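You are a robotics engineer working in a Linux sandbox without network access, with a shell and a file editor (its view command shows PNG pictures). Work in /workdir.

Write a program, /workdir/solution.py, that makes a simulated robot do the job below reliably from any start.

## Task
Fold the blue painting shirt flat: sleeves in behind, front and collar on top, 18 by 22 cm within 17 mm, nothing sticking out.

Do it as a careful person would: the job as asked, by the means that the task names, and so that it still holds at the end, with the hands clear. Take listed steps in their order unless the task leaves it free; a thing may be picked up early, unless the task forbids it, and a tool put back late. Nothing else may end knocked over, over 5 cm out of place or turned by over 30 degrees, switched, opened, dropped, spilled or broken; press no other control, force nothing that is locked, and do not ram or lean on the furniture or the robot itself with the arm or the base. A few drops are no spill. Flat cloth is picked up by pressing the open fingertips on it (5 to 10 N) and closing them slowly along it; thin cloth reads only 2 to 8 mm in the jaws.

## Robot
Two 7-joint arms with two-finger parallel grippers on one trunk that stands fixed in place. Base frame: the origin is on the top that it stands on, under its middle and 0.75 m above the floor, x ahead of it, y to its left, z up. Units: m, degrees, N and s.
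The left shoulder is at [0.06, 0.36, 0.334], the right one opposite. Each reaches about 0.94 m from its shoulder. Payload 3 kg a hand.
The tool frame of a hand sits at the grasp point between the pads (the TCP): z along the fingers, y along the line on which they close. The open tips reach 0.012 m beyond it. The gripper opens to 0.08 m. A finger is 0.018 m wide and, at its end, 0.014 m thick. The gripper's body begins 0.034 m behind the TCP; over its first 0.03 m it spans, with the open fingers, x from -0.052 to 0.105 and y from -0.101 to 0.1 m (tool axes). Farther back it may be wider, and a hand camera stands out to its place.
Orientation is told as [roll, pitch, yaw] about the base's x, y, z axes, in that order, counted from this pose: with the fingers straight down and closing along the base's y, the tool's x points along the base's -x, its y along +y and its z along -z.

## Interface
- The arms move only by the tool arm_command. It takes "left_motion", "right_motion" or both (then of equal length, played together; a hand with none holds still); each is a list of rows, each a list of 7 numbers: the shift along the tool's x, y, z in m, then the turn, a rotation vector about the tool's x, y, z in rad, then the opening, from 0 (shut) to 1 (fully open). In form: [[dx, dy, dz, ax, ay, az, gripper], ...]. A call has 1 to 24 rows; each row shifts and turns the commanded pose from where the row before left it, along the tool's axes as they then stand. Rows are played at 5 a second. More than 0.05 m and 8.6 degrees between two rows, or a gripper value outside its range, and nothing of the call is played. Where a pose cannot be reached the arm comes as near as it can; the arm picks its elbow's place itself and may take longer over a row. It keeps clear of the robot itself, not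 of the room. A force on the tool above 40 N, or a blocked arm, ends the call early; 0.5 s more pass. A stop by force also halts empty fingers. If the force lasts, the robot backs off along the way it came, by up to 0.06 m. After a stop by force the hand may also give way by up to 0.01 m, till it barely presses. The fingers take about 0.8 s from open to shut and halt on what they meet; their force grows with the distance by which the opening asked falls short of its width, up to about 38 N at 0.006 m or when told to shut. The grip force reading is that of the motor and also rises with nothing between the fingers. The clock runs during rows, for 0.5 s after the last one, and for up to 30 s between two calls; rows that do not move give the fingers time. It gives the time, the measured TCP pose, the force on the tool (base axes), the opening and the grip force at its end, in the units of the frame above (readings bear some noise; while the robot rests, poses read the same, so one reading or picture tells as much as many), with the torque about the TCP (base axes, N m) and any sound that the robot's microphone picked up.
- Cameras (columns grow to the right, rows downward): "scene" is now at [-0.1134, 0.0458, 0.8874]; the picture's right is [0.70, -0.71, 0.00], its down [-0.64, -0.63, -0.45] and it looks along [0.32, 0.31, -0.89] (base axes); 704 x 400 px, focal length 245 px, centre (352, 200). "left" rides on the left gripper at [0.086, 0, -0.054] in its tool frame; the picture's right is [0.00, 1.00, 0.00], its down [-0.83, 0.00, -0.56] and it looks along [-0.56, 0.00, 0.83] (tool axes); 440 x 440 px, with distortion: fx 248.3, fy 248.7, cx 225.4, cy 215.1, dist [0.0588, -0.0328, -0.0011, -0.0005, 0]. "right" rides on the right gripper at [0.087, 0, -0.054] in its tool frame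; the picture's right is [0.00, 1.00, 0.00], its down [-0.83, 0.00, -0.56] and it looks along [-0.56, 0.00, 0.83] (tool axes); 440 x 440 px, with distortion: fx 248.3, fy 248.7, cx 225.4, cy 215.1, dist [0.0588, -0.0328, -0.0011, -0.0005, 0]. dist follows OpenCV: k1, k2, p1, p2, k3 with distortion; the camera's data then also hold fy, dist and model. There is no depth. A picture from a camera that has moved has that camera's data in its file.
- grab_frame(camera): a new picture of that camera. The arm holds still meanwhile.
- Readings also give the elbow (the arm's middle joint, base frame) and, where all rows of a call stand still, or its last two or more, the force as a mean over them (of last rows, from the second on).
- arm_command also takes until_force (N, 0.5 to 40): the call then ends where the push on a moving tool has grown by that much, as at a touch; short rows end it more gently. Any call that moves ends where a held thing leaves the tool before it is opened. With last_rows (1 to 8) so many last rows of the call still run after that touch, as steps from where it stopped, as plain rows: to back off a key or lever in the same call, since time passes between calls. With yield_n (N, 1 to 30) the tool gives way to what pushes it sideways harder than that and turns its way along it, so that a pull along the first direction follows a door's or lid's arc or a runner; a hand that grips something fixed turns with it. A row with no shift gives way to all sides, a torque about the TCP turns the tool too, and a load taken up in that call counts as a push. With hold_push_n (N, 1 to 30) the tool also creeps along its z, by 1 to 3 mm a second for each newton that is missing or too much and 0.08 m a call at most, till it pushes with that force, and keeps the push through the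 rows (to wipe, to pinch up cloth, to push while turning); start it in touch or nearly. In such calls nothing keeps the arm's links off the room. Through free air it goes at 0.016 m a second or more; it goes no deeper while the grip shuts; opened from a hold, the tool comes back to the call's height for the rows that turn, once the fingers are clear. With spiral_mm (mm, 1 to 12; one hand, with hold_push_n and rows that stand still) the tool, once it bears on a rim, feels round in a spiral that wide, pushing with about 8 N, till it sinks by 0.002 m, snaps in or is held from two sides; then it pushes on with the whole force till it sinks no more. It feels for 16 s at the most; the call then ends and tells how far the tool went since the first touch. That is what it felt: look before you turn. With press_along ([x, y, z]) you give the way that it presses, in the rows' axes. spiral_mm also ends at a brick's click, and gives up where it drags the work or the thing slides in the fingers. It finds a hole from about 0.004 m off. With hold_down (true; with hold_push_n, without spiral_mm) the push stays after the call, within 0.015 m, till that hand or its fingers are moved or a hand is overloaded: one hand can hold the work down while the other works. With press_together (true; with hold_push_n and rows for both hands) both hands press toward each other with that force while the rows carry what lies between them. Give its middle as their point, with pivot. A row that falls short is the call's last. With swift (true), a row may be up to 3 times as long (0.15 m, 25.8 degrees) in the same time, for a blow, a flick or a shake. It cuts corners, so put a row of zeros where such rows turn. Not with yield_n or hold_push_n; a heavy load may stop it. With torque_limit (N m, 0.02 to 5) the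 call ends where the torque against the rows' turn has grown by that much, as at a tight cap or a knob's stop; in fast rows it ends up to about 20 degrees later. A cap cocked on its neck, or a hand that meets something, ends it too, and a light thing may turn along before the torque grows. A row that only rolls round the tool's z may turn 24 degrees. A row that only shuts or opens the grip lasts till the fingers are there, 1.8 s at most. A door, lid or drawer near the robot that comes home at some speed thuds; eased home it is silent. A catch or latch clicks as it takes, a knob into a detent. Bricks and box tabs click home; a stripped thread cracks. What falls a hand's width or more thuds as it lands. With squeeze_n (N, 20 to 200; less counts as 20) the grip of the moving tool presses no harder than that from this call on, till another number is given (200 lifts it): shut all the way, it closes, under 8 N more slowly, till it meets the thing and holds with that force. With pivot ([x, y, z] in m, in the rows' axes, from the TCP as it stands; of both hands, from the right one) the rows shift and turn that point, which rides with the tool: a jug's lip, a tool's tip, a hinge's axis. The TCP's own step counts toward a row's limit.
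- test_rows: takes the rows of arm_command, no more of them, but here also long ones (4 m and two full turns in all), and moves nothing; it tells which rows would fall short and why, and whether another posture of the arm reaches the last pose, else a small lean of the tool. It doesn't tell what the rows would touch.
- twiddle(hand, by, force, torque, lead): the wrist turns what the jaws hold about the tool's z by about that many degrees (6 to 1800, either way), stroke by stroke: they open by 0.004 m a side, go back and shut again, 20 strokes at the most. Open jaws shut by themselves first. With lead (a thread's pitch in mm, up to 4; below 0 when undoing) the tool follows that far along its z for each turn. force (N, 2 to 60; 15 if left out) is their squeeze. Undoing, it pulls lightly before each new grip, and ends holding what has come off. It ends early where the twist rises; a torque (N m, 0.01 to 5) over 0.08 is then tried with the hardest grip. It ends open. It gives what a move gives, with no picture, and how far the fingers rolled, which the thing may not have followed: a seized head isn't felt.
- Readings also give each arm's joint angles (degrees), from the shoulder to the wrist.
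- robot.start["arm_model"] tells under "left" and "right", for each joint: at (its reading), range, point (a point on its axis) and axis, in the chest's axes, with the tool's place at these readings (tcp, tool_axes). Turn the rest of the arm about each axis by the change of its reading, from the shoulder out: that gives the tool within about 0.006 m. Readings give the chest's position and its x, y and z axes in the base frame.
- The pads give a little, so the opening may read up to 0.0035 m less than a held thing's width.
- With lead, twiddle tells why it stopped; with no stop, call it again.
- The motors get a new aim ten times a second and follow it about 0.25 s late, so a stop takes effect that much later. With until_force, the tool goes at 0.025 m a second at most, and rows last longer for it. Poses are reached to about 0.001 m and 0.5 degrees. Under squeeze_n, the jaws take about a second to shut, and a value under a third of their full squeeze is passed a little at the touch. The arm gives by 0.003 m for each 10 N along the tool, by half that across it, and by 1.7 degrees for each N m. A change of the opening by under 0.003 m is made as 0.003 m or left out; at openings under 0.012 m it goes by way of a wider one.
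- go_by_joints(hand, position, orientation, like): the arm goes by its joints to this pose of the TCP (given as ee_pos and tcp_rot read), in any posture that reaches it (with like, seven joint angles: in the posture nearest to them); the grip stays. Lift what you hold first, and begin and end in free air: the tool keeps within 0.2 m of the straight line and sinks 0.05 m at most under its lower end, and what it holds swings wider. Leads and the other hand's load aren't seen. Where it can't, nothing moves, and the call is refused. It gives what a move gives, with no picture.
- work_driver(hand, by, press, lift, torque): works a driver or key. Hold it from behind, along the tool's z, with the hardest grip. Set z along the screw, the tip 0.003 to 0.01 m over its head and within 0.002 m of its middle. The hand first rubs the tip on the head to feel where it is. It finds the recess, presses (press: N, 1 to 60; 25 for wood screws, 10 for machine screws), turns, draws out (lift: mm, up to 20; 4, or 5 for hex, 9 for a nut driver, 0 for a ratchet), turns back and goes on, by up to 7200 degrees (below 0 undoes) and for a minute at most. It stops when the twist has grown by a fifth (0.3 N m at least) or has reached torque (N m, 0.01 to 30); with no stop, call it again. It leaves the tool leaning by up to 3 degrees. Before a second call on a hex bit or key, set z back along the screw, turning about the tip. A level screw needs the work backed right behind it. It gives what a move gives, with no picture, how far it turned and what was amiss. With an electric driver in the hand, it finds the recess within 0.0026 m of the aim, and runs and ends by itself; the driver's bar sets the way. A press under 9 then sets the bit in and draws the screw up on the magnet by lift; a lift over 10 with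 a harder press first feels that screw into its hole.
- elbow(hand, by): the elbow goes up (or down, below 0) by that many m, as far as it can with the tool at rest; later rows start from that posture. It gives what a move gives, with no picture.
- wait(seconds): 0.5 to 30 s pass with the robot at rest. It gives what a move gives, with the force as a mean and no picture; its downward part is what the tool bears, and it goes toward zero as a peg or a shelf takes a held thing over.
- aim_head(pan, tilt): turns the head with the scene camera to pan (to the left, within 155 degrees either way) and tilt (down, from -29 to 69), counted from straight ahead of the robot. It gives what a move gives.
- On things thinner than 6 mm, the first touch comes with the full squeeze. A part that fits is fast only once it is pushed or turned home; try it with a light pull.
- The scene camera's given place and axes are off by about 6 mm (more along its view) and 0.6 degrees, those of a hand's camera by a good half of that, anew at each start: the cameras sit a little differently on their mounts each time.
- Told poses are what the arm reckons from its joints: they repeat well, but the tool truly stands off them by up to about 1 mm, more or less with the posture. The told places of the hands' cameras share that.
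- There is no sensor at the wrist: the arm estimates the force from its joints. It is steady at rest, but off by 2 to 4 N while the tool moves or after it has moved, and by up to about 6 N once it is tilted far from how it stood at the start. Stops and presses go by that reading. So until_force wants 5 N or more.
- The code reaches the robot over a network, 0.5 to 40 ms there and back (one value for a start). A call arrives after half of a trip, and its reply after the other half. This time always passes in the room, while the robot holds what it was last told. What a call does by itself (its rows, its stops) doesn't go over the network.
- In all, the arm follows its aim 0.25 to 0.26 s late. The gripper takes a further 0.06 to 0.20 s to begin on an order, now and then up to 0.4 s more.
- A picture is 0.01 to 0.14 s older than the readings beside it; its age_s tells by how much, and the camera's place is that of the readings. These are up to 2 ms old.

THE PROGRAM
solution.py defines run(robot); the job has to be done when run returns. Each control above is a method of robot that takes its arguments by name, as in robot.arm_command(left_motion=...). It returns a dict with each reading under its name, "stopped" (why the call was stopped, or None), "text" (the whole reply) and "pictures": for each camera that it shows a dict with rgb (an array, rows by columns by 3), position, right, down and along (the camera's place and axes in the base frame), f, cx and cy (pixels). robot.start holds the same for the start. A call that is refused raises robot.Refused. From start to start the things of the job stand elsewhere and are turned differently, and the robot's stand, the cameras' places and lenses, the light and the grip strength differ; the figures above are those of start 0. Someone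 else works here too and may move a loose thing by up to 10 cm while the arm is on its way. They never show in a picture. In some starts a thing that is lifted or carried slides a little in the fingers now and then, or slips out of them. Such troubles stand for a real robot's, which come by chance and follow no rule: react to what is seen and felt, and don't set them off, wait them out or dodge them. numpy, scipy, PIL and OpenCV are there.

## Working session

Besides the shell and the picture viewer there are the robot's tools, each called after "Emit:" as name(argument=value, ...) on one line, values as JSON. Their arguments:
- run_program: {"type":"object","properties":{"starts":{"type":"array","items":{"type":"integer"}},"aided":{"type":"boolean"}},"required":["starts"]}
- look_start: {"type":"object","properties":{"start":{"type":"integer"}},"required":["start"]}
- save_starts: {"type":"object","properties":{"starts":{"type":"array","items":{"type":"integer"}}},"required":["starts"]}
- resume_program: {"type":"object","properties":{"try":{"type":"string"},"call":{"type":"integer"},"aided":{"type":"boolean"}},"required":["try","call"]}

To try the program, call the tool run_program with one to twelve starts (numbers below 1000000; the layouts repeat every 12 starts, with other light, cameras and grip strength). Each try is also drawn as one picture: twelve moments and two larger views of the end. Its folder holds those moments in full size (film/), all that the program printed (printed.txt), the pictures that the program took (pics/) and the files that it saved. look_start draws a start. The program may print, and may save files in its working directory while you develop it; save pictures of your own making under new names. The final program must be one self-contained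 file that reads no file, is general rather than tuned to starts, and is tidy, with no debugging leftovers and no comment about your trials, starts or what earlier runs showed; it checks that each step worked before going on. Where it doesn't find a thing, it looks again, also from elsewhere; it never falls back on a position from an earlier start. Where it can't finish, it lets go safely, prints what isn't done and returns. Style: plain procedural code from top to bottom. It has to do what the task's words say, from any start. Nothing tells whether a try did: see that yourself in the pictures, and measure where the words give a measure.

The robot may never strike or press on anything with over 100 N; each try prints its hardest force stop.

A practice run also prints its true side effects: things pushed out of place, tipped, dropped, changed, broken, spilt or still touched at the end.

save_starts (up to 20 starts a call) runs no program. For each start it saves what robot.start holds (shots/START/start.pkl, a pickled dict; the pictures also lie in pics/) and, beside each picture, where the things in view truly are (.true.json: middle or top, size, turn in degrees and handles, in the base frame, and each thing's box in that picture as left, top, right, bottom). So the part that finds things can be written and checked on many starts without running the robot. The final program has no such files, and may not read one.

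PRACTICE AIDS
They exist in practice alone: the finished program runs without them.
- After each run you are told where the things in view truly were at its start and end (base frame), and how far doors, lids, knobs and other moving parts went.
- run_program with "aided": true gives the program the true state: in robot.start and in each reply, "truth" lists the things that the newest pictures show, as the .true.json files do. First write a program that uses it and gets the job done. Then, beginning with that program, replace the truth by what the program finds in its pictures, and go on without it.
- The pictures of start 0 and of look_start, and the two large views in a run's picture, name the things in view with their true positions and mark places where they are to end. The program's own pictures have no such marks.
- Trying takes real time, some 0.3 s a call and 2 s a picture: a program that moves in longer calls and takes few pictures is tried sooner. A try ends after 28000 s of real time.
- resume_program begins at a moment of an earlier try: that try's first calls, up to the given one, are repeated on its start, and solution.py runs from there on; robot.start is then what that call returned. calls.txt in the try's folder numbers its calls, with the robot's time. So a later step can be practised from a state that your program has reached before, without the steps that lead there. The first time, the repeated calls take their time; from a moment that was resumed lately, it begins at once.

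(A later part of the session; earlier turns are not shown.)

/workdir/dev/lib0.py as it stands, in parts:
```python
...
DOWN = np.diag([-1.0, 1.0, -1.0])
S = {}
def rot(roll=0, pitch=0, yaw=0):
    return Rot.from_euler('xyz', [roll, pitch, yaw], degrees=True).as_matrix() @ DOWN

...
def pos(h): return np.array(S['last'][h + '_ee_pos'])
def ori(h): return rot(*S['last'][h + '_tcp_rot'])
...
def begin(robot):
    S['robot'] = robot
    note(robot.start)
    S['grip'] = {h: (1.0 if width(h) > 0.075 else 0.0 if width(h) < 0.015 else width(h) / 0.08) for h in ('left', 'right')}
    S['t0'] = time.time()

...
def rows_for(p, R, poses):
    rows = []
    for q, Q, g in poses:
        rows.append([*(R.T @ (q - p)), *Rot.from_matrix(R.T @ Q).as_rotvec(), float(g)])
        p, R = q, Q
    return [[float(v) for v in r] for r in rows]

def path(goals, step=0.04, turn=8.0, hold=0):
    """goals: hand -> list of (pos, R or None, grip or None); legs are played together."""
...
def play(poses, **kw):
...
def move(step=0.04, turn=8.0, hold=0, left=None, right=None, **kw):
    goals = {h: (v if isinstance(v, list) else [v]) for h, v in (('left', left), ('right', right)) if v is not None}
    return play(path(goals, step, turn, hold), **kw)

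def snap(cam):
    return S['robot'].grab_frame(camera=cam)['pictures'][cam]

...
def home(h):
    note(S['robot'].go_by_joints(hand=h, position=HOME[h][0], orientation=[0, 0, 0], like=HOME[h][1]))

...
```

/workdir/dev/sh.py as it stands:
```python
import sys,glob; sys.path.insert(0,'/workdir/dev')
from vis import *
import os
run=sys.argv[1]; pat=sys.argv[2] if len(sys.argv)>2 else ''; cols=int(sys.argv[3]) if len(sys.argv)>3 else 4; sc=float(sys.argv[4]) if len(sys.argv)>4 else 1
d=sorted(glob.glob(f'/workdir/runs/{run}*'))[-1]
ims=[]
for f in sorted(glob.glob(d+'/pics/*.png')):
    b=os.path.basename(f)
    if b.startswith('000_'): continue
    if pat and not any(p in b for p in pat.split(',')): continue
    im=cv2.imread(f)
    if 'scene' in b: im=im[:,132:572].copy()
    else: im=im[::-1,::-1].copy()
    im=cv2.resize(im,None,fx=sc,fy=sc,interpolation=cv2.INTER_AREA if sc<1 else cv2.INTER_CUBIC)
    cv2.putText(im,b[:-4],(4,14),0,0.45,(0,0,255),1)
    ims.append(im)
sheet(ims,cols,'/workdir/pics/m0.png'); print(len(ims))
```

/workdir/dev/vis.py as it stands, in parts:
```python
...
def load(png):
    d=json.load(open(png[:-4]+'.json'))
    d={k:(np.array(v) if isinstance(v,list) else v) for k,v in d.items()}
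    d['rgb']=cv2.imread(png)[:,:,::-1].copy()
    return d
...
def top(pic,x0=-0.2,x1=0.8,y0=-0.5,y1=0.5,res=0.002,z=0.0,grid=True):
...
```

Emit:
resume_program(try="009_start0", call=84, aided=true)

```text
start 0: the program ran to its end; ended at 137 s after 11 calls; force stops 0; side effects: none; picture: runs/010_start0/film.png
truly, at the start (base frame, m): blue painting shirt middle [0.295, 0.14, 0.022], its own corners (two of the hem, then the upper outer ends) [[0.301, 0.196, 0.003], [0.298, 0.134, 0.002], [0.225, 0.143, 0.001], [0.416, 0.12, 0.002]], the middle of its top edge [0.302, 0.083, 0.002], 22% lying open
truly, at the end (base frame, m): blue painting shirt middle [0.316, -0.029, 0.005], its own corners (two of the hem, then the upper outer ends) [[0.517, 0.128, 0.008], [0.518, -0.166, 0.007], [0.235, -0.184, 0.01], [0.245, 0.123, 0.005]], the middle of its top edge [0.12, -0.025, 0.002], 89% lying open
   truth {'centre': [0.207, -0.028, 0.117], 'own_corners': [[0.228, 0.131, 0.312], [0.23, -0.168, 0.306], [0.213, -0.183, 0.01], [0.227, 0.124, 0.002]], 'neck': [0.104, -0.023, 0.002], 'lies_open': 0.32, 'top_z': 0.322} {}
 t=124.2 real=8 stopped None
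    left [0.2297, 0.1058, 0.3203] [0.2, 0.2, -90.1] F [-0.4, -0.3, 0.4] w 0.0031 37.7 q [29.5, -49.1, 24.8, 159.4, 19.7, 68.3, -51.2] el [-0.122, 0.4229, 0.597]
    right [0.2296, -0.1657, 0.3194] [0.1, 0.0, 89.9] F [-0.4, -0.5, 0.5] w 0.0046 8.2 q [36.0, -57.9, 11.9, 165.9, 10.7, 71.8, -50.9] el [-0.1322, -0.478, 0.5699]
   truth {'centre': [0.316, -0.029, 0.006], 'own_corners': [[0.508, 0.129, 0.017], [0.512, -0.165, 0.013], [0.235, -0.184, 0.01], [0.245, 0.123, 0.005]], 'neck': [0.12, -0.025, 0.002], 'lies_open': 0.88, 'top_z': 0.034} {}
 t=128.0 real=21 stopped None
    left [0.5099, 0.106, 0.0245] [-0.1, 0.1, -90.0] F [-0.8, -0.2, 0.9] w 0.0031 38.4 q [13.5, 30.5, 13.3, 131.1, -19.7, 20.3, -46.4] el [0.2789, 0.2878, 0.5651]
    right [0.511, -0.1634, 0.0264] [-0.1, 0.1, 90.3] F [-3.1, 0.8, 1.1] w 0.0046 8.0 q [20.0, 26.9, 2.8, 136.7, -4.9, 16.4, -63.1] el [0.2618, -0.2819, 0.578]
open t=129.3 real=24 stopped None
    left [0.5099, 0.106, 0.0246] [-0.1, 0.1, -90.0] F [-1.2, 0.0, 0.6] w 0.036 0.0 q [13.5, 30.5, 13.3, 131.1, -19.7, 20.3, -46.4] el [0.2789, 0.2878, 0.5651]
    right [0.5109, -0.1634, 0.0264] [-0.1, 0.1, 90.3] F [-2.9, 0.5, 1.1] w 0.0355 0.0 q [20.0, 26.9, 2.8, 136.7, -4.9, 16.3, -63.1] el [0.2618, -0.2819, 0.578]
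   truth {'centre': [0.316, -0.029, 0.005], 'own_corners': [[0.517, 0.128, 0.008], [0.518, -0.166, 0.007], [0.235, -0.184, 0.01], [0.245, 0.123, 0.005]], 'neck': [0.12, -0.025, 0.002], 'lies_open': 0.89, 'top_z': 0.033} {}
 t=136.8 real=28 stopped None
    left [0.4122, -0.0292, 0.3559] [0.0, 32.9, -0.2] F [-3.3, 1.7, -0.6] w 0.0801 0.1 q [5.9, 13.0, 37.3, 100.8, 14.3, 93.3, 41.6] el [0.1892, 0.2961, 0.627]
    right [0.3604, -0.2799, 0.3489] [0.1, -0.1, -0.2] F [-0.8, 1.2, -0.9] w 0.0796 0.1 q [5.9, -45.6, 7.9, 155.9, 6.0, 69.4, 9.5] el [-0.1091, -0.3658, 0.613]
```

```bash
cd /workdir; python3 dev/sh.py 010 '' 3 1.2
```

```text
6
```

View /workdir/pics/m0.png

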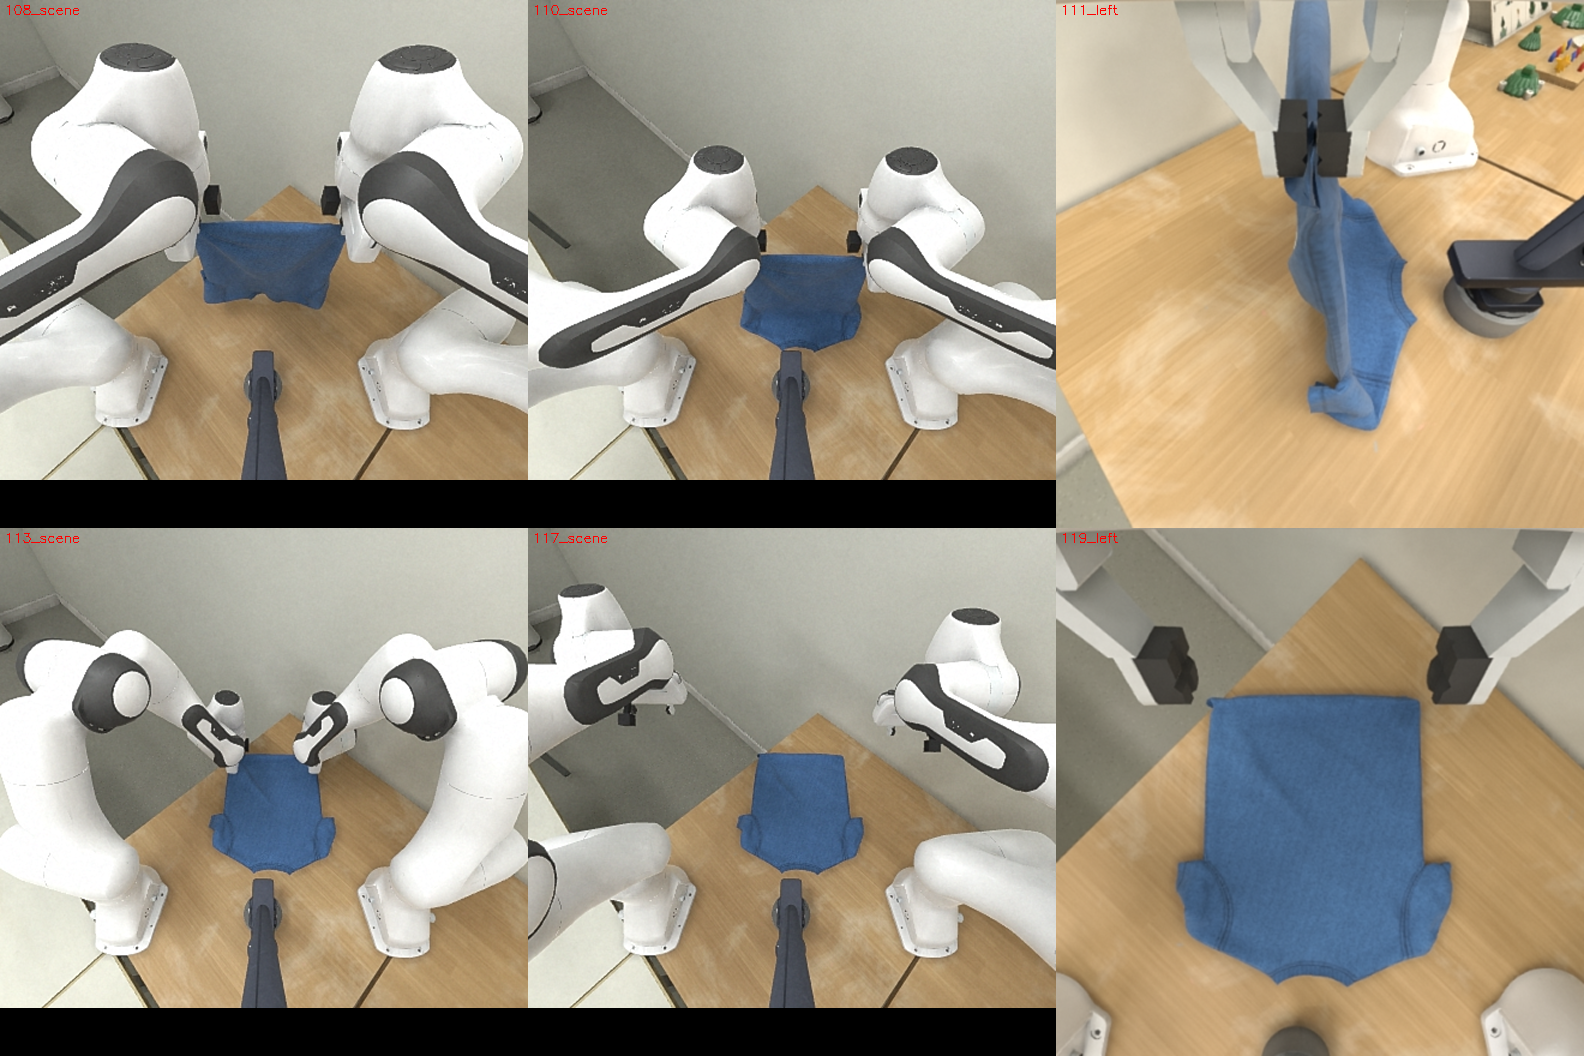

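```bash
cd /workdir; python3 -c "
import sys,glob; sys.path.insert(0,'dev')
from vis import *
p=load('runs/010_start0/pics/119_left.png')
cv2.imwrite('pics/m0.png',top(p,0.05,0.6,-0.3,0.3,0.0005,z=0.003))"
```

```text
(no output)
```

View /workdir/pics/m0.png

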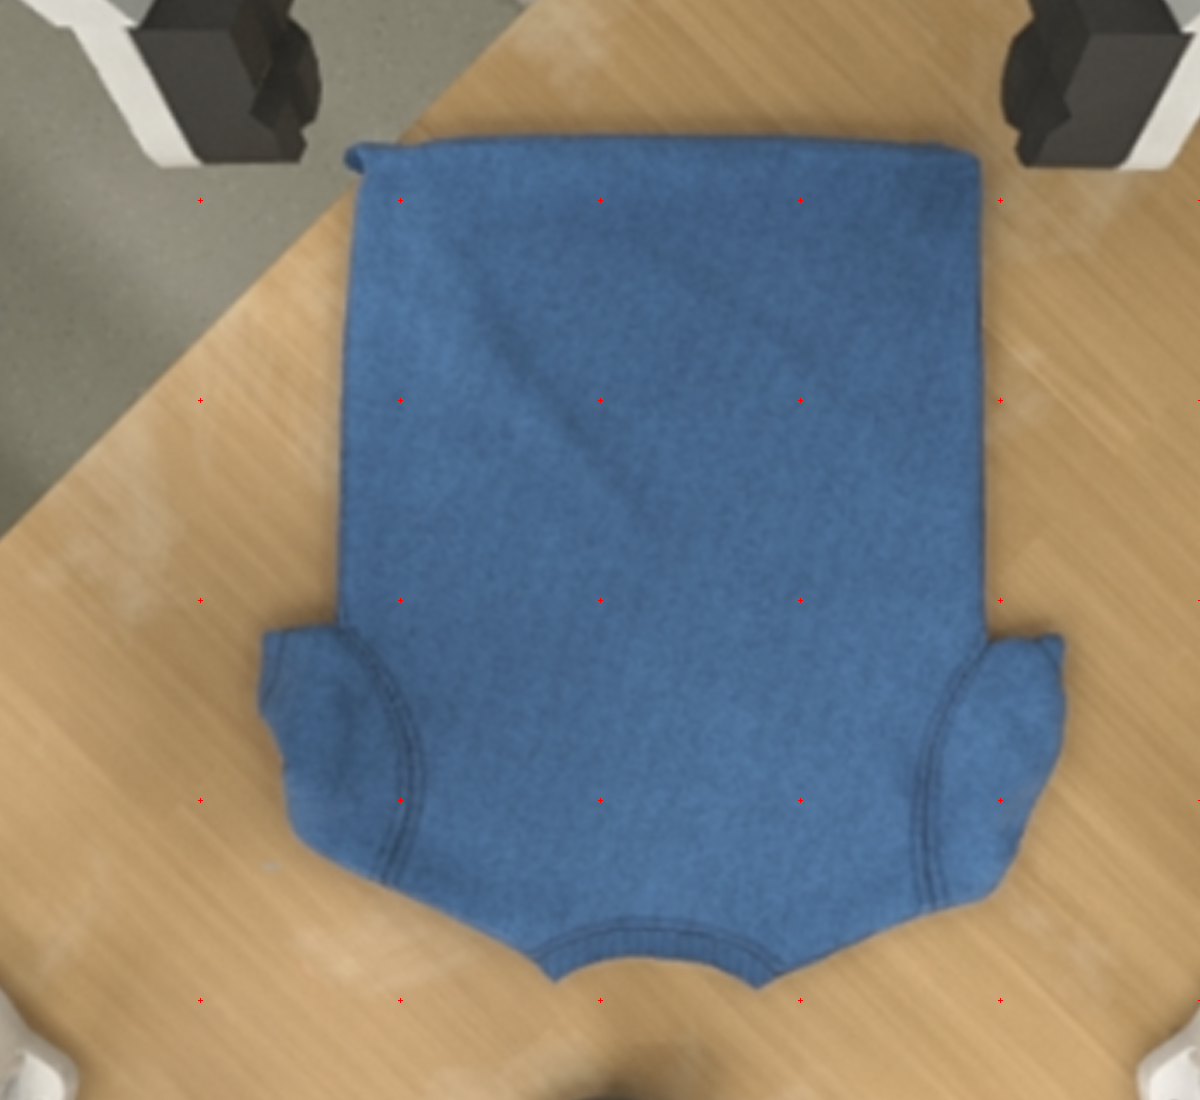

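```bash
cd /workdir; cat >> dev/lib0.py <<'EOF'
def brief(tag):
    r = S['last']
    print(tag, 't=%.1f real=%.0f' % (r['clock'], time.time() - S['t0']), r['stopped'] or '', *['| %s %s Fz %.1f w %.4f g %.0f' % (h[0], r[h + '_ee_pos'], r[h + '_wrist_force'][2], r[h + '_grip_width'], r[h + '_grip_force']) for h in ('left', 'right')])

def pinch3(spots, z=0.012, above=0.05, n=2):
    """spots: hand -> (xy, R, opening)"""
    move(**{h: [(np.r_[p[:2], above], R, o), (np.r_[p[:2], 0.022], R, o)] for h, (p, R, o) in spots.items()})
    move(**{h: (np.r_[p[:2], z], R, o) for h, (p, R, o) in spots.items()}, step=0.005)
    brief('pressed')
    play({h: [(np.r_[p[:2], z], R, max(0, o * (1 - (i + 1) / n))) for i in range(n)] for h, (p, R, o) in spots.items()})
    brief('pinched')

EOF
cat > dev/e1.py <<'EOF'
def run(robot):
    begin(robot)
    move(left=([0.40, 0.2, 0.2], rot(0, 0, -90)), right=([0.40, -0.2, 0.2], rot(0, 0, 0)))
    for x, dl, ol, dr, orr, n in [(0.34, 0.0, 0.03, 0.010, 0.024, 1), (0.39, 0.008, 0.04, 0.015, 0.016, 2), (0.44, 0.004, 0.02, -0.005, 0.04, 2)]:
        print(x, dl, ol, dr, orr, n)
        yl = 0.13 - (x - 0.3) * 0.04; yr = -0.192
        pinch3({'left': (np.array([x, yl - dl]), rot(0, 0, 0), ol / 0.08), 'right': (np.array([x, yr + dr]), rot(0, 0, 0), orr / 0.08)}, n=n)
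        move(left=(pos('left') + [0, -0.008, 0.03],), right=(pos('right') + [0, 0.008, 0.03],), step=0.015)
        brief('lifted'); snap('left'); snap('right')
        move(left=[(pos('left') + [0, 0.006, -0.025],), (None, None, 0.4)], right=[(pos('right') + [0, -0.006, -0.025],), (None, None, 0.4)], step=0.015)
        move(left=(pos('left') + [0, 0, 0.05],), right=(pos('right') + [0, 0, 0.05],))
        brief('left'); snap('left'); snap('right')
EOF
cat dev/lib0.py dev/e1.py > solution.py; tail -1 runs/010*/calls.txt
```

```text
95 136.8 s grab_frame
```

Emit:
resume_program(try="010_start0", call=95, aided=true)

```text
start 0: the program ran to its end; ended at 171 s after 31 calls; force stops 2, the hardest at 40 N; side effects: none; picture: runs/011_start0/film.png
truly, at the start (base frame, m): blue painting shirt middle [0.295, 0.14, 0.022], its own corners (two of the hem, then the upper outer ends) [[0.301, 0.196, 0.003], [0.298, 0.134, 0.002], [0.225, 0.143, 0.001], [0.416, 0.12, 0.002]], the middle of its top edge [0.302, 0.083, 0.002], 22% lying open
truly, at the end (base frame, m): blue painting shirt middle [0.318, -0.023, 0.005], its own corners (two of the hem, then the upper outer ends) [[0.519, 0.129, 0.004], [0.514, -0.159, 0.004], [0.242, -0.181, 0.01], [0.249, 0.125, 0.005]], the middle of its top edge [0.125, -0.021, 0.002], 88% lying open
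0.34 0.0 0.03 0.01 0.024 1
pressed t=144.7 real=9  | l [0.3397, 0.1289, 0.0143] Fz 6.3 w 0.0299 g 0 | r [0.3405, -0.1814, 0.0145] Fz 8.5 w 0.0235 g 0
pinched t=146.3 real=17 stopped in row 1 (right hand): the force on the tool passed its limit at 40 N (the readings are from after the stop); the commanded pose is now the measured one | l [0.3408, 0.127, 0.0147] Fz 2.7 w 0.0020 g 38 | r [0.3407, -0.1821, 0.0158] Fz 2.7 w 0.0017 g 38
lifted t=147.4 real=22  | l [0.3405, 0.1191, 0.0438] Fz -1.2 w 0.0020 g 38 | r [0.3418, -0.1736, 0.0443] Fz 0.8 w 0.0017 g 38
left t=149.9 real=32  | l [0.3403, 0.1252, 0.0689] Fz 0.3 w 0.0321 g 0 | r [0.3406, -0.1793, 0.0695] Fz 0.9 w 0.0316 g 0
0.39 0.008 0.04 0.015 0.016 2
pressed t=152.2 real=38  | l [0.3899, 0.1185, 0.014] Fz 6.7 w 0.0399 g 0 | r [0.3905, -0.1772, 0.0146] Fz 5.3 w 0.0155 g 0
pinched t=154.9 real=50 stopped in row 2 (right hand): the force on the tool passed its limit at 40 N (the readings are from after the stop); the commanded pose is now the measured one | l [0.3912, 0.1152, 0.0148] Fz 1.8 w 0.0031 g 38 | r [0.391, -0.175, 0.0171] Fz 0.4 w 0.0019 g 14
lifted t=156.1 real=55  | l [0.3906, 0.1079, 0.0436] Fz -1.2 w 0.0031 g 38 | r [0.3905, -0.1674, 0.0441] Fz -1.2 w 0.0019 g 14
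left t=158.6 real=66  | l [0.3912, 0.1148, 0.0685] Fz -0.2 w 0.0320 g 0 | r [0.3904, -0.173, 0.0693] Fz -1.2 w 0.0320 g 0
0.44 0.004 0.02 -0.005 0.04 2
pressed t=161.1 real=76  | l [0.4408, 0.1198, 0.0143] Fz 5.3 w 0.0201 g 0 | r [0.4403, -0.1965, 0.0142] Fz 7.4 w 0.0396 g 0
pinched t=166.9 real=103  | l [0.4412, 0.1192, 0.014] Fz 13.3 w 0.0034 g 8 | r [0.4408, -0.1953, 0.0144] Fz 9.3 w 0.0000 g 28
lifted t=168.0 real=108  | l [0.4392, 0.1126, 0.0397] Fz -1.4 w 0.0026 g 5 | r [0.4399, -0.1896, 0.0398] Fz -1.4 w 0.0000 g 28
left t=170.5 real=118  | l [0.4398, 0.1186, 0.0642] Fz -0.5 w 0.0316 g 0 | r [0.4399, -0.1958, 0.0649] Fz 0.9 w 0.0320 g 0
```

```bash
cd /workdir; python3 dev/sh.py 011 'left,right' 4 0.9
```

```text
13
```

View /workdir/pics/m0.png

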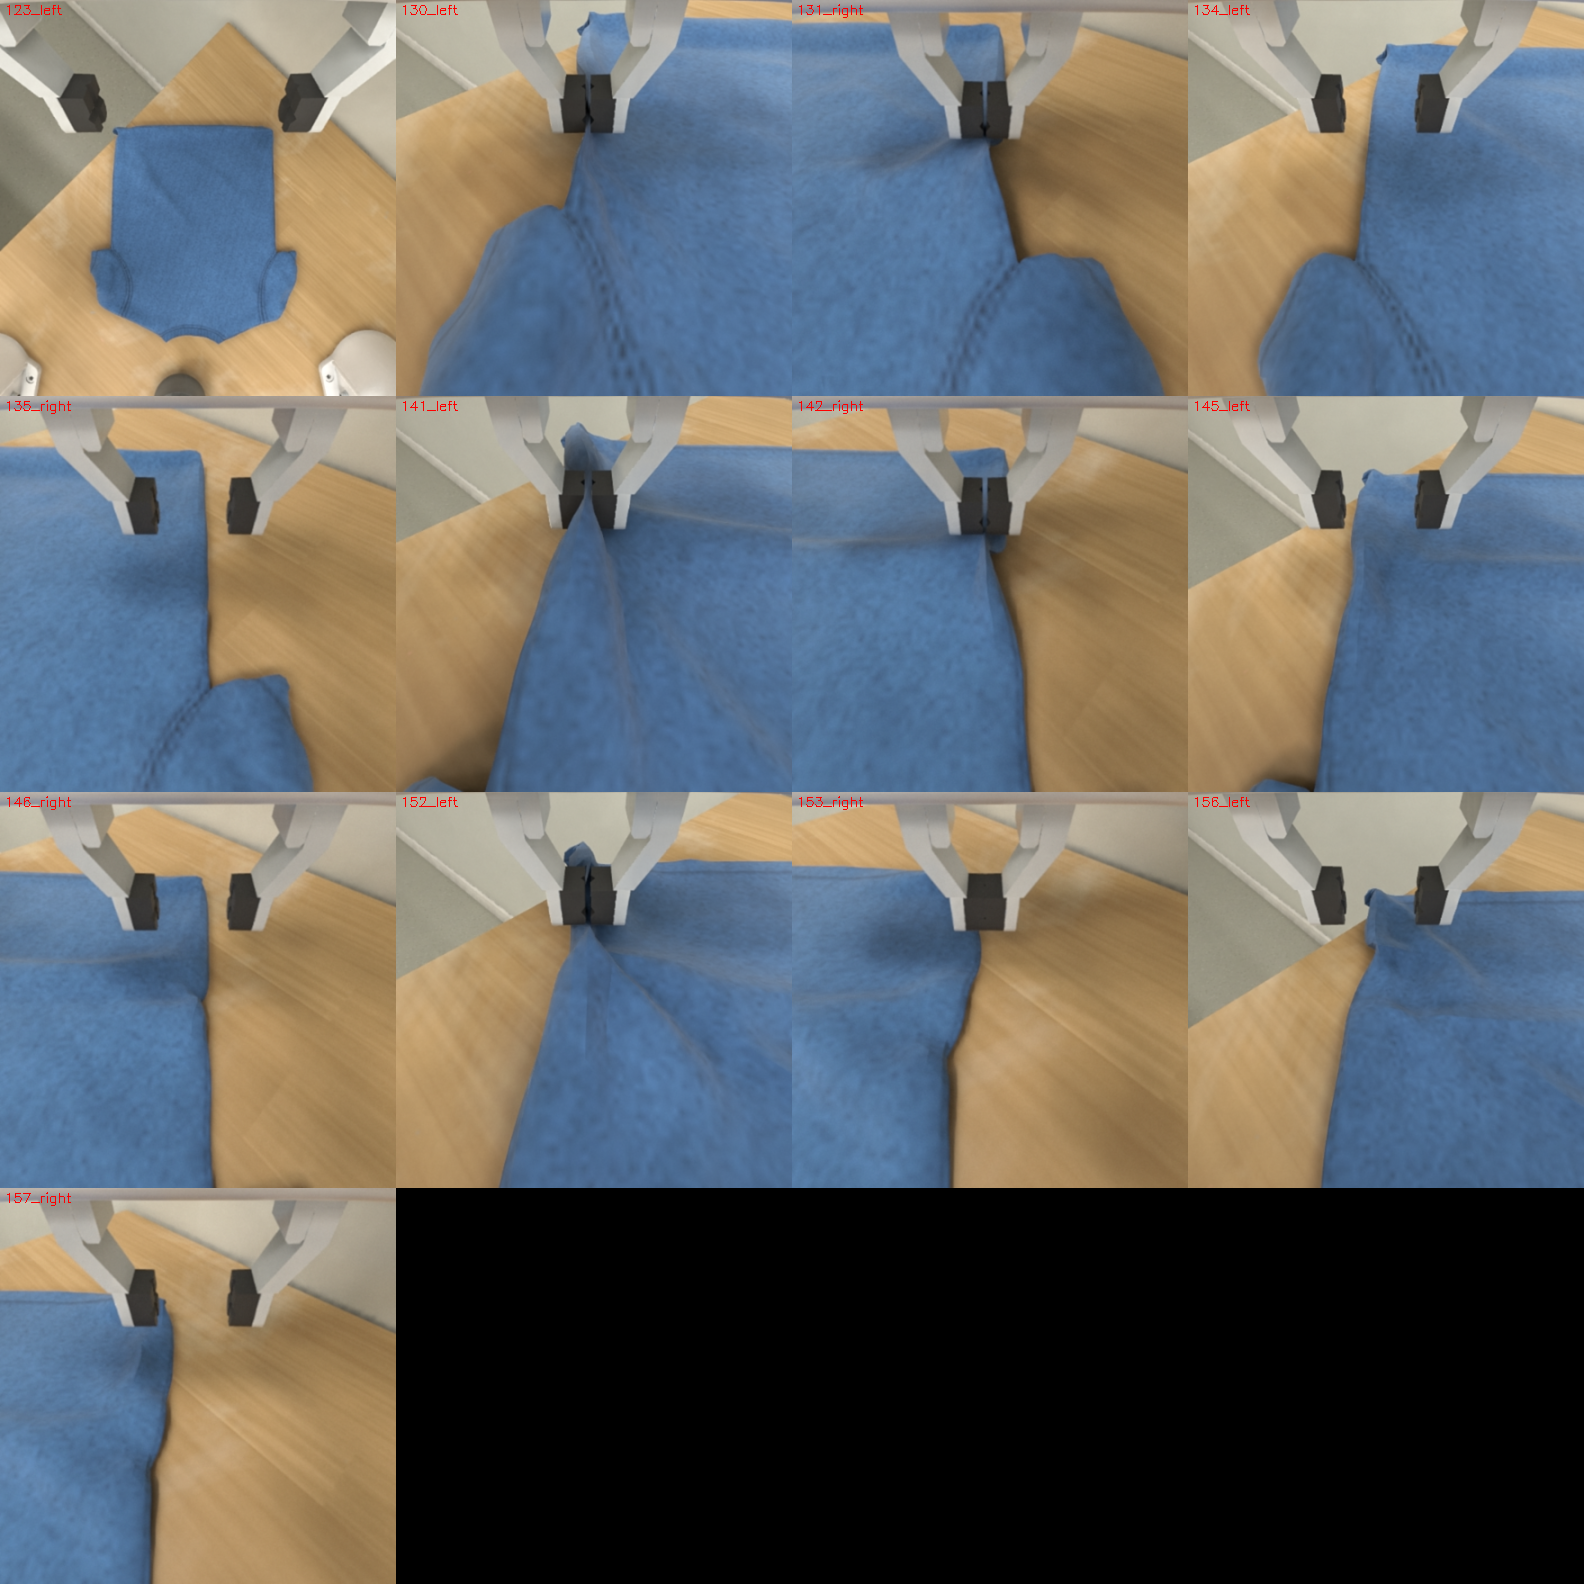

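```bash
cd /workdir; cat > dev/tab.py <<'EOF'
import sys; sys.path.insert(0,'/workdir/dev')
from vis import *
res=0.002
for i in range(20):
    pic=pickle.load(open(f'/workdir/shots/{i}/start.pkl','rb'))['pictures']['scene']
    im=top(pic,0.1,0.9,-0.5,0.5,res,grid=False)
    hsv=cv2.cvtColor(cv2.GaussianBlur(im,(0,0),1),cv2.COLOR_BGR2HSV)
    wood=((hsv[...,0]>8)&(hsv[...,0]<26)&(hsv[...,1]>70))|((hsv[...,0]>90)&(hsv[...,0]<125)&(hsv[...,1]>70))
    n,lab,st,_=cv2.connectedComponentsWithStats(wood.astype(np.uint8)); m=lab==1+np.argmax(st[1:,4])
    ys=0.5-np.arange(m.shape[1])*res; xs=0.9-np.argmax(m,0)*res; ok=m.any(0)
    k=np.argmax(np.where(ok,xs,0)); 
    out=[]
    for sel in (ok&(ys>ys[k]+0.03)&(ys<ys[k]+0.25), ok&(ys<ys[k]-0.03)&(ys>ys[k]-0.22)):
        out.append(np.polyfit(ys[sel],xs[sel],1))
    yc=(out[1][1]-out[0][1])/(out[0][0]-out[1][0]); xc=np.polyval(out[0],yc)
    n1=np.array([1,-out[0][0]]); n1/=np.linalg.norm(n1); n2=np.array([1,-out[1][0]]); n2/=np.linalg.norm(n2)
    print(i,'corner %.3f %.3f'%(xc,yc),'free normal %.1f dist %.3f'%(np.degrees(np.arctan2(n1[1],n1[0])),n1@[xc,yc]),'wall normal %.1f dist %.3f'%(np.degrees(np.arctan2(n2[1],n2[0])),n2@[xc,yc]), 'wood S',np.median(hsv[...,1][m]))
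EOF
python3 dev/tab.py
```

```text
0 corner 0.727 -0.110 free normal 44.0 dist 0.447 wall normal -45.1 dist 0.591 wood S 105.0
1 corner 0.734 -0.105 free normal 44.6 dist 0.449 wall normal -44.9 dist 0.594 wood S 99.0
2 corner 0.750 -0.113 free normal 44.8 dist 0.453 wall normal -45.3 dist 0.608 wood S 103.0
3 corner 0.715 -0.129 free normal 44.4 dist 0.420 wall normal -45.4 dist 0.594 wood S 106.0
4 corner 0.687 -0.171 free normal 44.7 dist 0.368 wall normal -45.0 dist 0.607 wood S 120.0
5 corner 0.706 -0.138 free normal 44.4 dist 0.408 wall normal -45.6 dist 0.593 wood S 109.0
6 corner 0.744 -0.094 free normal 44.5 dist 0.465 wall normal -44.7 dist 0.595 wood S 118.0
7 corner 0.663 -0.172 free normal 44.2 dist 0.356 wall normal -44.4 dist 0.593 wood S 122.0
8 corner 0.731 -0.085 free normal 44.3 dist 0.464 wall normal -44.9 dist 0.578 wood S 120.0
9 corner 0.729 -0.097 free normal 44.3 dist 0.454 wall normal -44.6 dist 0.587 wood S 111.0
10 corner 0.739 -0.109 free normal 44.5 dist 0.451 wall normal -44.9 dist 0.600 wood S 117.0
11 corner 0.713 -0.104 free normal 43.9 dist 0.442 wall normal -44.8 dist 0.579 wood S 110.0
12 corner 0.714 -0.111 free normal 43.5 dist 0.442 wall normal -44.4 dist 0.588 wood S 125.0
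13 corner 0.747 -0.105 free normal 44.4 dist 0.460 wall normal -45.1 dist 0.602 wood S 108.0
14 corner 0.749 -0.119 free normal 44.8 dist 0.448 wall normal -45.2 dist 0.612 wood S 106.0
15 corner 0.691 -0.123 free normal 44.5 dist 0.406 wall normal -44.7 dist 0.578 wood S 108.0
16 corner 0.659 -0.177 free normal 44.0 dist 0.351 wall normal -45.3 dist 0.589 wood S 112.0
17 corner 0.699 -0.145 free normal 44.4 dist 0.398 wall normal -44.8 dist 0.598 wood S 108.0
18 corner 0.752 -0.098 free normal 44.8 dist 0.464 wall normal -44.6 dist 0.605 wood S 119.0
19 corner 0.660 -0.167 free normal 44.3 dist 0.355 wall normal -44.7 dist 0.587 wood S 106.0
```

```bash
cd /workdir; cat >> dev/lib0.py <<'EOF'
def trot(yaw, pitch=0, roll=0):
    return Rot.from_euler('ZYX', [yaw, pitch, roll], degrees=True).as_matrix() @ DOWN

def test(**goals):
    rows = {}
    for h, v in goals.items():
        rows[h + '_motion'] = rows_for(pos(h), ori(h), [(np.array(p, float), R, 0.4) for p, R in v])
    try:
        return S['robot'].test_rows(**rows)
    except S['robot'].Refused as e:
        return {'text': 'REFUSED ' + str(e)}

EOF
cat > dev/e1.py <<'EOF'
def run(robot):
    begin(robot)
    home('left'); home('right')
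    A0, B0 = 0.355, 0.593
    def P(a, b, z): return np.array([(A0 - a + B0 - b) * 0.7071, (A0 - a - B0 + b) * 0.7071, z])
    r = test(right=[(P(0.3, 0.3, 0.1), trot(45))]); print(r)
    for name, g in [
        ('lay start', dict(left=[(P(0.05, 0.50, 0.45), trot(-135))], right=[(P(0.335, 0.50, 0.45), trot(45))])),
        ('lay start tilt', dict(left=[(P(0.05, 0.50, 0.45), trot(-135))], right=[(P(0.335, 0.50, 0.45), trot(45, 25))])),
        ('lay start lateral', dict(left=[(P(0.05, 0.50, 0.45), trot(-45))], right=[(P(0.335, 0.50, 0.45), trot(-45, 20))])),
        ('lay mid', dict(left=[(P(0.05, 0.30, 0.22), trot(-135))], right=[(P(0.335, 0.30, 0.22), trot(45))])),
        ('lay mid tilt', dict(left=[(P(0.05, 0.30, 0.22), trot(-135))], right=[(P(0.335, 0.30, 0.22), trot(45, 25))])),
        ('last pick', dict(left=[(P(0.05, 0.48, 0.014), trot(-135, -10))], right=[(P(0.19, 0.48, 0.014), trot(45, -10))])),
        ('last pick v', dict(left=[(P(0.05, 0.48, 0.014), trot(-135, 0))], right=[(P(0.19, 0.48, 0.014), trot(45, 0))])),
        ('last pick v.16', dict(left=[(P(0.04, 0.48, 0.014), trot(-135, 0))], right=[(P(0.20, 0.48, 0.014), trot(45, 0))])),
        ('last pick 15', dict(left=[(P(0.05, 0.48, 0.014), trot(-135, -15))], right=[(P(0.19, 0.48, 0.014), trot(45, -15))])),
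        ('last pick in', dict(left=[(P(0.05, 0.48, 0.014), trot(45, 35))], right=[(P(0.19, 0.48, 0.014), trot(45, 0))])),
        ('last pick in20', dict(left=[(P(0.05, 0.48, 0.014), trot(45, 45))], right=[(P(0.19, 0.48, 0.014), trot(45, 10))])),
        ('near fold', dict(left=[(P(0.31, 0.37, 0.014), trot(-45, 0))], right=[(P(0.28, 0.11, 0.014), trot(-45, 0))])),
        ('near fold2', dict(left=[(P(0.31, 0.37, 0.014), trot(-45, 0))], right=[(P(0.28, 0.10, 0.014), trot(135, 20))])),
        ('far fold', dict(left=[(P(0.02, 0.37, 0.014), trot(-45, 0))], right=[(P(0.04, 0.11, 0.014), trot(-45, 0))])),
        ]:
        print(name, '::', test(**g)['text'][:420])
    for d in (0.24, 0.20, 0.17, 0.14, 0.11):
        for yaw in (0, -90):
            print('mast', d, yaw, test(left=[([d, 0.0, 0.2], trot(yaw)), ([d, 0.0, 0.014], trot(yaw))])['text'][:200])
EOF
cat dev/lib0.py dev/e1.py > solution.py
```

```text
(no output)
```

Emit:
run_program(starts=[7], aided=true)

```text
start 7: the program ran to its end; ended at 5 s after 27 calls; force stops 0; side effects: none; picture: runs/012_start7/film.png
truly, at the start (base frame, m): blue painting shirt middle [0.217, 0.022, 0.022], its own corners (two of the hem, then the upper outer ends) [[0.254, 0.064, 0.003], [0.216, 0.015, 0.002], [0.162, 0.066, 0.001], [0.303, -0.066, 0.002]], the middle of its top edge [0.189, -0.028, 0.002], 22% lying open
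truly, at the end (base frame, m): blue painting shirt middle [0.217, 0.022, 0.022], its own corners (two of the hem, then the upper outer ends) [[0.254, 0.064, 0.003], [0.216, 0.015, 0.002], [0.162, 0.066, 0.001], [0.303, -0.066, 0.002]], the middle of its top edge [0.189, -0.028, 0.002], 22% lying open
{'stopped': None, 'text': 'every row is in reach', 'every row is in reach': '', 'truth': [{'name': 'blue painting shirt', 'centre': [0.217, 0.022, 0.022], 'corners': [[0.314, -0.063, 0.005], [0.312, 0.082, 0.015], [0.176, 0.108, 0.017], [0.132, -0.049, 0.011]], 'top_z': 0.065, 'own_corners': [[0.254, 0.064, 0.003], [0.216, 0.015, 0.002], [0.162, 0.066, 0.001], [0.303, -0.066, 0.002]], 'lies_open': 0.22, 'neck': [0.189, -0.028, 0.002]}], 'pictures': {}}
lay start :: every row is in reach
lay start tilt :: every row is in reach
lay start lateral :: every row is in reach
lay mid :: every row is in reach
lay mid tilt :: every row is in reach
last pick :: every row is in reach
last pick v :: every row is in reach
last pick v.16 :: every row is in reach
last pick 15 :: every row is in reach
last pick in :: every row is in reach
last pick in20 :: every row is in reach
near fold :: every row is in reach
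near fold2 :: every row is in reach
far fold :: every row is in reach
mast 0.24 0 every row is in reach
mast 0.24 -90 every row is in reach
mast 0.2 0 every row is in reach
mast 0.2 -90 every row is in reach
mast 0.17 0 every row is in reach
mast 0.17 -90 every row is in reach
mast 0.14 0 left hand would fall short: row 2 (row 2: the arm would meet the robot's body; short by 0.015 m and 0.0 degrees; no clear posture reaches the last pose from here; it does with the tool turned by [-11.
mast 0.14 -90 every row is in reach
mast 0.11 0 left hand would fall short: row 2 (row 2: the arm would meet the robot's body; short by 0.106 m and 0.0 degrees; no clear posture reaches the last pose from here; it does with the tool turned by [-21.
mast 0.11 -90 left hand would fall short: row 2 (row 2: the arm would meet the robot's body; short by 0.093 m and 0.0 degrees; no clear posture reaches the last pose from here; it does with the tool turned by [0.0,
```

```bash
cd /workdir; head -c 5000 runs/012*/printed.txt
```

```text
{'stopped': None, 'text': 'every row is in reach', 'every row is in reach': '', 'truth': [{'name': 'blue painting shirt', 'centre': [0.217, 0.022, 0.022], 'corners': [[0.314, -0.063, 0.005], [0.312, 0.082, 0.015], [0.176, 0.108, 0.017], [0.132, -0.049, 0.011]], 'top_z': 0.065, 'own_corners': [[0.254, 0.064, 0.003], [0.216, 0.015, 0.002], [0.162, 0.066, 0.001], [0.303, -0.066, 0.002]], 'lies_open': 0.22, 'neck': [0.189, -0.028, 0.002]}], 'pictures': {}}
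lay start :: every row is in reach
lay start tilt :: every row is in reach
lay start lateral :: every row is in reach
lay mid :: every row is in reach
lay mid tilt :: every row is in reach
last pick :: every row is in reach
last pick v :: every row is in reach
last pick v.16 :: every row is in reach
last pick 15 :: every row is in reach
last pick in :: every row is in reach
last pick in20 :: every row is in reach
near fold :: every row is in reach
near fold2 :: every row is in reach
far fold :: every row is in reach
mast 0.24 0 every row is in reach
mast 0.24 -90 every row is in reach
mast 0.2 0 every row is in reach
mast 0.2 -90 every row is in reach
mast 0.17 0 every row is in reach
mast 0.17 -90 every row is in reach
mast 0.14 0 left hand would fall short: row 2 (row 2: the arm would meet the robot's body; short by 0.015 m and 0.0 degrees; no clear posture reaches the last pose from here; it does with the tool turned by [-11.
mast 0.14 -90 every row is in reach
mast 0.11 0 left hand would fall short: row 2 (row 2: the arm would meet the robot's body; short by 0.106 m and 0.0 degrees; no clear posture reaches the last pose from here; it does with the tool turned by [-21.
mast 0.11 -90 left hand would fall short: row 2 (row 2: the arm would meet the robot's body; short by 0.093 m and 0.0 degrees; no clear posture reaches the last pose from here; it does with the tool turned by [0.0,
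```

```bash
cd /workdir; cat > dev/e1.py <<'EOF'
def run(robot):
    begin(robot)
    home('left'); home('right')
    A0, B0 = 0.355, 0.593
    def P(a, b, z): return np.array([(A0 - a + B0 - b) * 0.7071, (A0 - a - B0 + b) * 0.7071, z])
    def go(name, l, r, pic=False):
        res = move(left=l, right=r)
        out = [name, str(res['stopped'])[:110]]
        for h, g in (('left', l), ('right', r)):
            out.append('\n    %s err %.3f %.1f q %s el %s F %s' % (h, np.linalg.norm(pos(h) - g[0]), np.degrees(Rot.from_matrix(ori(h).T @ g[1]).magnitude()), np.round(res[h + '_joint angles']).astype(int), np.round(res[h + '_elbow'], 2), res[h + '_wrist_force']))
        print(*out)
        if pic: snap('scene')
    go('pre', (P(-0.05, 0.48, 0.2), trot(-60)), (P(0.22, 0.3, 0.2), trot(45)))
    for d in (0.2, 0.16, 0.14, 0.12):
        go('side %.2f' % d, (P(0.12 - d / 2, 0.48, 0.09), trot(-135)), (P(0.12 + d / 2, 0.48, 0.09), trot(45)), d == 0.14)
    for d in (0.14, 0.12):
        go('side tilt %.2f' % d, (P(0.12 - d / 2, 0.48, 0.09), trot(-135, -12)), (P(0.12 + d / 2, 0.48, 0.09), trot(45, -12)), d == 0.14)
    d = 0.14
    go('mid', (P(0.12 - d / 2, 0.30, 0.22), trot(-135, -12)), (P(0.12 + d / 2, 0.30, 0.22), trot(45, -12)), True)
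    go('end', (P(0.12 - d / 2, 0.14, 0.06), trot(-135, -12)), (P(0.12 + d / 2, 0.14, 0.06), trot(45, -12)), True)
    go('lay mid', (P(0.05, 0.30, 0.3), trot(-135)), (P(0.3, 0.30, 0.3), trot(45, 25)))
    go('lay start', (P(0.05, 0.50, 0.45), trot(-135)), (P(0.335, 0.50, 0.45), trot(45, 25)), True)
    go('lay mid', (P(0.05, 0.30, 0.22), trot(-135)), (P(0.335, 0.30, 0.22), trot(45, 25)), True)
    go('lay end', (P(0.05, 0.125, 0.04), trot(-135)), (P(0.335, 0.125, 0.04), trot(45, 25)), True)
    go('up', (P(0.05, 0.3, 0.15), trot(-100)), (P(0.3, 0.14, 0.15), trot(20, 0)))
    go('far fold', (P(0.02, 0.39, 0.09), trot(-45)), (P(0.04, 0.12, 0.09), trot(-45, 0)), True)
    go('near fold', (P(0.31, 0.39, 0.09), trot(-45)), (P(0.28, 0.12, 0.09), trot(-45, 0)), True)
EOF
cat dev/lib0.py dev/e1.py > solution.py
```

```text
(no output)
```

Emit:
run_program(starts=[7], aided=true)

```text
start 7: the program ran to its end; ended at 38 s after 27 calls; force stops 0; side effects: none; picture: runs/013_start7/film.png
truly, at the start (base frame, m): blue painting shirt middle [0.217, 0.022, 0.022], its own corners (two of the hem, then the upper outer ends) [[0.254, 0.064, 0.003], [0.216, 0.015, 0.002], [0.162, 0.066, 0.001], [0.303, -0.066, 0.002]], the middle of its top edge [0.189, -0.028, 0.002], 22% lying open
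truly, at the end (base frame, m): blue painting shirt middle [0.217, 0.022, 0.022], its own corners (two of the hem, then the upper outer ends) [[0.254, 0.064, 0.003], [0.216, 0.015, 0.002], [0.162, 0.066, 0.001], [0.303, -0.066, 0.002]], the middle of its top edge [0.189, -0.028, 0.002], 22% lying open
1 0.4 q [ 62  -2 -17 169  -2  13 -88] el [0.11 0.31 0.65] F [1.6, -0.8, 0.8] 
    right err 0.001 0.3 q [ 45  11  23 151 -13  20  34] el [ 0.13 -0.24  0.63] F [0.1, -3.5, 1.4]
side tilt 0.14 None 
    left err 0.001 0.5 q [  96   -3  -52  167   32   18 -123] el [0.12 0.32 0.65] F [0.9, -1.4, 0.2] 
    right err 0.001 0.3 q [ 60   9   4 155 -48   6  66] el [ 0.12 -0.24  0.63] F [0.1, -1.3, -0.4]
side tilt 0.12 None 
    left err 0.001 0.3 q [  97   -2  -51  167   35   18 -123] el [0.12 0.31 0.65] F [1.5, -1.5, 0.3] 
    right err 0.001 0.1 q [ 59  10   5 154 -45   7  64] el [ 0.13 -0.24  0.63] F [-0.1, -2.6, -1.1]
mid None 
    left err 0.000 0.3 q [  89    4  -48  133   20   47 -108] el [0.12 0.29 0.65] F [0.6, 0.7, 1.4] 
    right err 0.001 0.5 q [ 51 -24  -6 166  -5  27   4] el [ 0.03 -0.41  0.66] F [1.9, -2.4, -1.3]
end None 
    left err 0.011 0.1 q [  7  50  39 100 -25  43 -80] el [0.33 0.27 0.49] F [1.4, -0.7, 1.3] 
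    right err 0.001 0.2 q [  2  16  23 158  26  -4 -47] el [ 0.22 -0.32  0.62] F [0.4, -0.2, -0.5]
lay mid None 
    left err 0.001 0.4 q [-14 -10  57 130  10  56 -98] el [0.07 0.29 0.65] F [1.4, -0.5, -0.5] 
    right err 0.001 0.6 q [ 34 -34  11 153   5  85  -4] el [-0.04 -0.41  0.64] F [0.0, -2.2, 0.3]
lay start None 
    left err 0.001 0.5 q [  22  -49   15  142   11   86 -104] el [-0.12  0.41  0.6 ] F [1.7, -1.9, 0.4] 
    right err 0.002 0.5 q [ 42 -35  26 129  22 108  18] el [-0.05 -0.42  0.63] F [-1.3, -2.7, -0.1]
lay mid None 
    left err 0.001 0.5 q [ 16   2  28 134  -1  45 -90] el [0.13 0.3  0.65] F [2.5, -0.9, 1.1] 
    right err 0.001 0.3 q [ 32 -32  15 165   7  73  -6] el [-0.04 -0.4   0.64] F [-1.1, -2.4, 0.4]
lay end None 
    left err 0.001 0.2 q [ 28  48  18  94 -21  41 -79] el [0.3  0.2  0.48] F [0.4, -1.2, 1.1] 
    right err 0.001 0.2 q [ 10  11   2 159 -24  34 -10] el [ 0.2  -0.33  0.63] F [0.9, -0.2, 2.3]
up None 
    left err 0.001 0.4 q [ 23  11  20 137  -6  33 -51] el [0.17 0.28 0.63] F [1.2, -2.0, 0.6] 
    right err 0.001 0.6 q [ 13 -20   2 173   2  27  -7] el [ 0.03 -0.36  0.66] F [-0.5, -2.4, 1.4]
far fold None 
    left err 0.001 0.1 q [ 27   9  12 153  -6  19  -1] el [0.17 0.29 0.63] F [1.2, -1.7, 1.2] 
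    right err 0.002 0.6 q [ 21  24   5 126  -4  30  75] el [ 0.25 -0.28  0.59] F [1.5, -1.3, 1.7]
near fold None 
    left err 0.001 0.3 q [ 54  17  20 140 -14  25  42] el [0.14 0.21 0.61] F [0.6, -1.5, 0.1] 
    right err 0.001 0.4 q [ 11   0   2 167  -1  14  59] el [ 0.14 -0.34  0.65] F [0.2, -0.9, -1.5]
```

```bash
cd /workdir; head -c 2600 runs/013*/printed.txt;  python3 dev/sh.py 013 '' 5 0.8
```

```text
pre None 
    left err 0.000 0.4 q [ 26 -23   1 165   0  38 -34] el [0.02 0.38 0.66] F [1.1, -0.1, 1.0] 
    right err 0.001 0.3 q [ 37 -22  10 164   7  39  -4] el [ 0.01 -0.38  0.66] F [2.6, -1.8, 1.3]
side 0.20 None 
    left err 0.001 0.3 q [ 43  -2  -5 169   0  13 -97] el [0.12 0.32 0.65] F [1.0, 0.1, 1.1] 
    right err 0.002 0.5 q [ 45   6  26 157 -10  17  35] el [ 0.11 -0.26  0.64] F [2.0, -4.8, 0.2]
side 0.16 None 
    left err 0.001 0.3 q [ 45  -2  -3 169   0  13 -93] el [0.11 0.31 0.65] F [0.9, 0.4, 1.4] 
    right err 0.001 0.4 q [ 45   9  25 154 -10  19  34] el [ 0.12 -0.25  0.64] F [0.5, -3.4, 0.5]
side 0.14 None 
    left err 0.001 0.3 q [ 45  -2  -2 169  -1  13 -91] el [0.11 0.31 0.65] F [2.4, -0.3, 1.7] 
    right err 0.002 0.2 q [ 45  10  24 152 -12  20  35] el [ 0.13 -0.25  0.63] F [1.6, -4.4, 1.5]
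side 0.12 None 
    left err 0.001 0.4 q [ 62  -2 -17 169  -2  13 -88] el [0.11 0.31 0.65] F [1.6, -0.8, 0.8] 
    right err 0.001 0.3 q [ 45  11  23 151 -13  20  34] el [ 0.13 -0.24  0.63] F [0.1, -3.5, 1.4]
side tilt 0.14 None 
    left err 0.001 0.5 q [  96   -3  -52  167   32   18 -123] el [0.12 0.32 0.65] F [0.9, -1.4, 0.2] 
    right err 0.001 0.3 q [ 60   9   4 155 -48   6  66] el [ 0.12 -0.24  0.63] F [0.1, -1.3, -0.4]
side tilt 0.12 None 
    left err 0.001 0.3 q [  97   -2  -51  167   35   18 -123] el [0.12 0.31 0.65] F [1.5, -1.5, 0.3] 
    right err 0.001 0.1 q [ 59  10   5 154 -45   7  64] el [ 0.13 -0.24  0.63] F [-0.1, -2.6, -1.1]
mid None 
    left err 0.000 0.3 q [  89    4  -48  133   20   47 -108] el [0.12 0.29 0.65] F [0.6, 0.7, 1.4] 
    right err 0.001 0.5 q [ 51 -24  -6 166  -5  27   4] el [ 0.03 -0.41  0.66] F [1.9, -2.4, -1.3]
end None 
    left err 0.011 0.1 q [  7  50  39 100 -25  43 -80] el [0.33 0.27 0.49] F [1.4, -0.7, 1.3] 
    right err 0.001 0.2 q [  2  16  23 158  26  -4 -47] el [ 0.22 -0.32  0.62] F [0.4, -0.2, -0.5]
lay mid None 
    left err 0.001 0.4 q [-14 -10  57 130  10  56 -98] el [0.07 0.29 0.65] F [1.4, -0.5, -0.5] 
    right err 0.001 0.6 q [ 34 -34  11 153   5  85  -4] el [-0.04 -0.41  0.64] F [0.0, -2.2, 0.3]
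lay start None 
    left err 0.001 0.5 q [  22  -49   15  142   11   86 -104] el [-0.12  0.41  0.6 ] F [1.7, -1.9, 0.4] 
    right err 0.002 0.5 q [ 42 -35  26 129  22 108  18] el [-0.05 -0.42  0.63] F [-1.3, -2.7, -0.1]
lay mid None 
    left err 0.001 0.5 q [ 16   2  28 134  -1  45 -90] el [0.13 0.3  0.65] F [2.5, -0.9, 1.1] 
    right err 0.001 0.3 q [ 32 -32  15 165   7  73  -6] el [-0.04 -0.4   0.64] F [-1.1, -2.4, 0.4]
lay end None 
    left err 0.001 0.2 q [ 28  48  18  94 -21  41 -799
```

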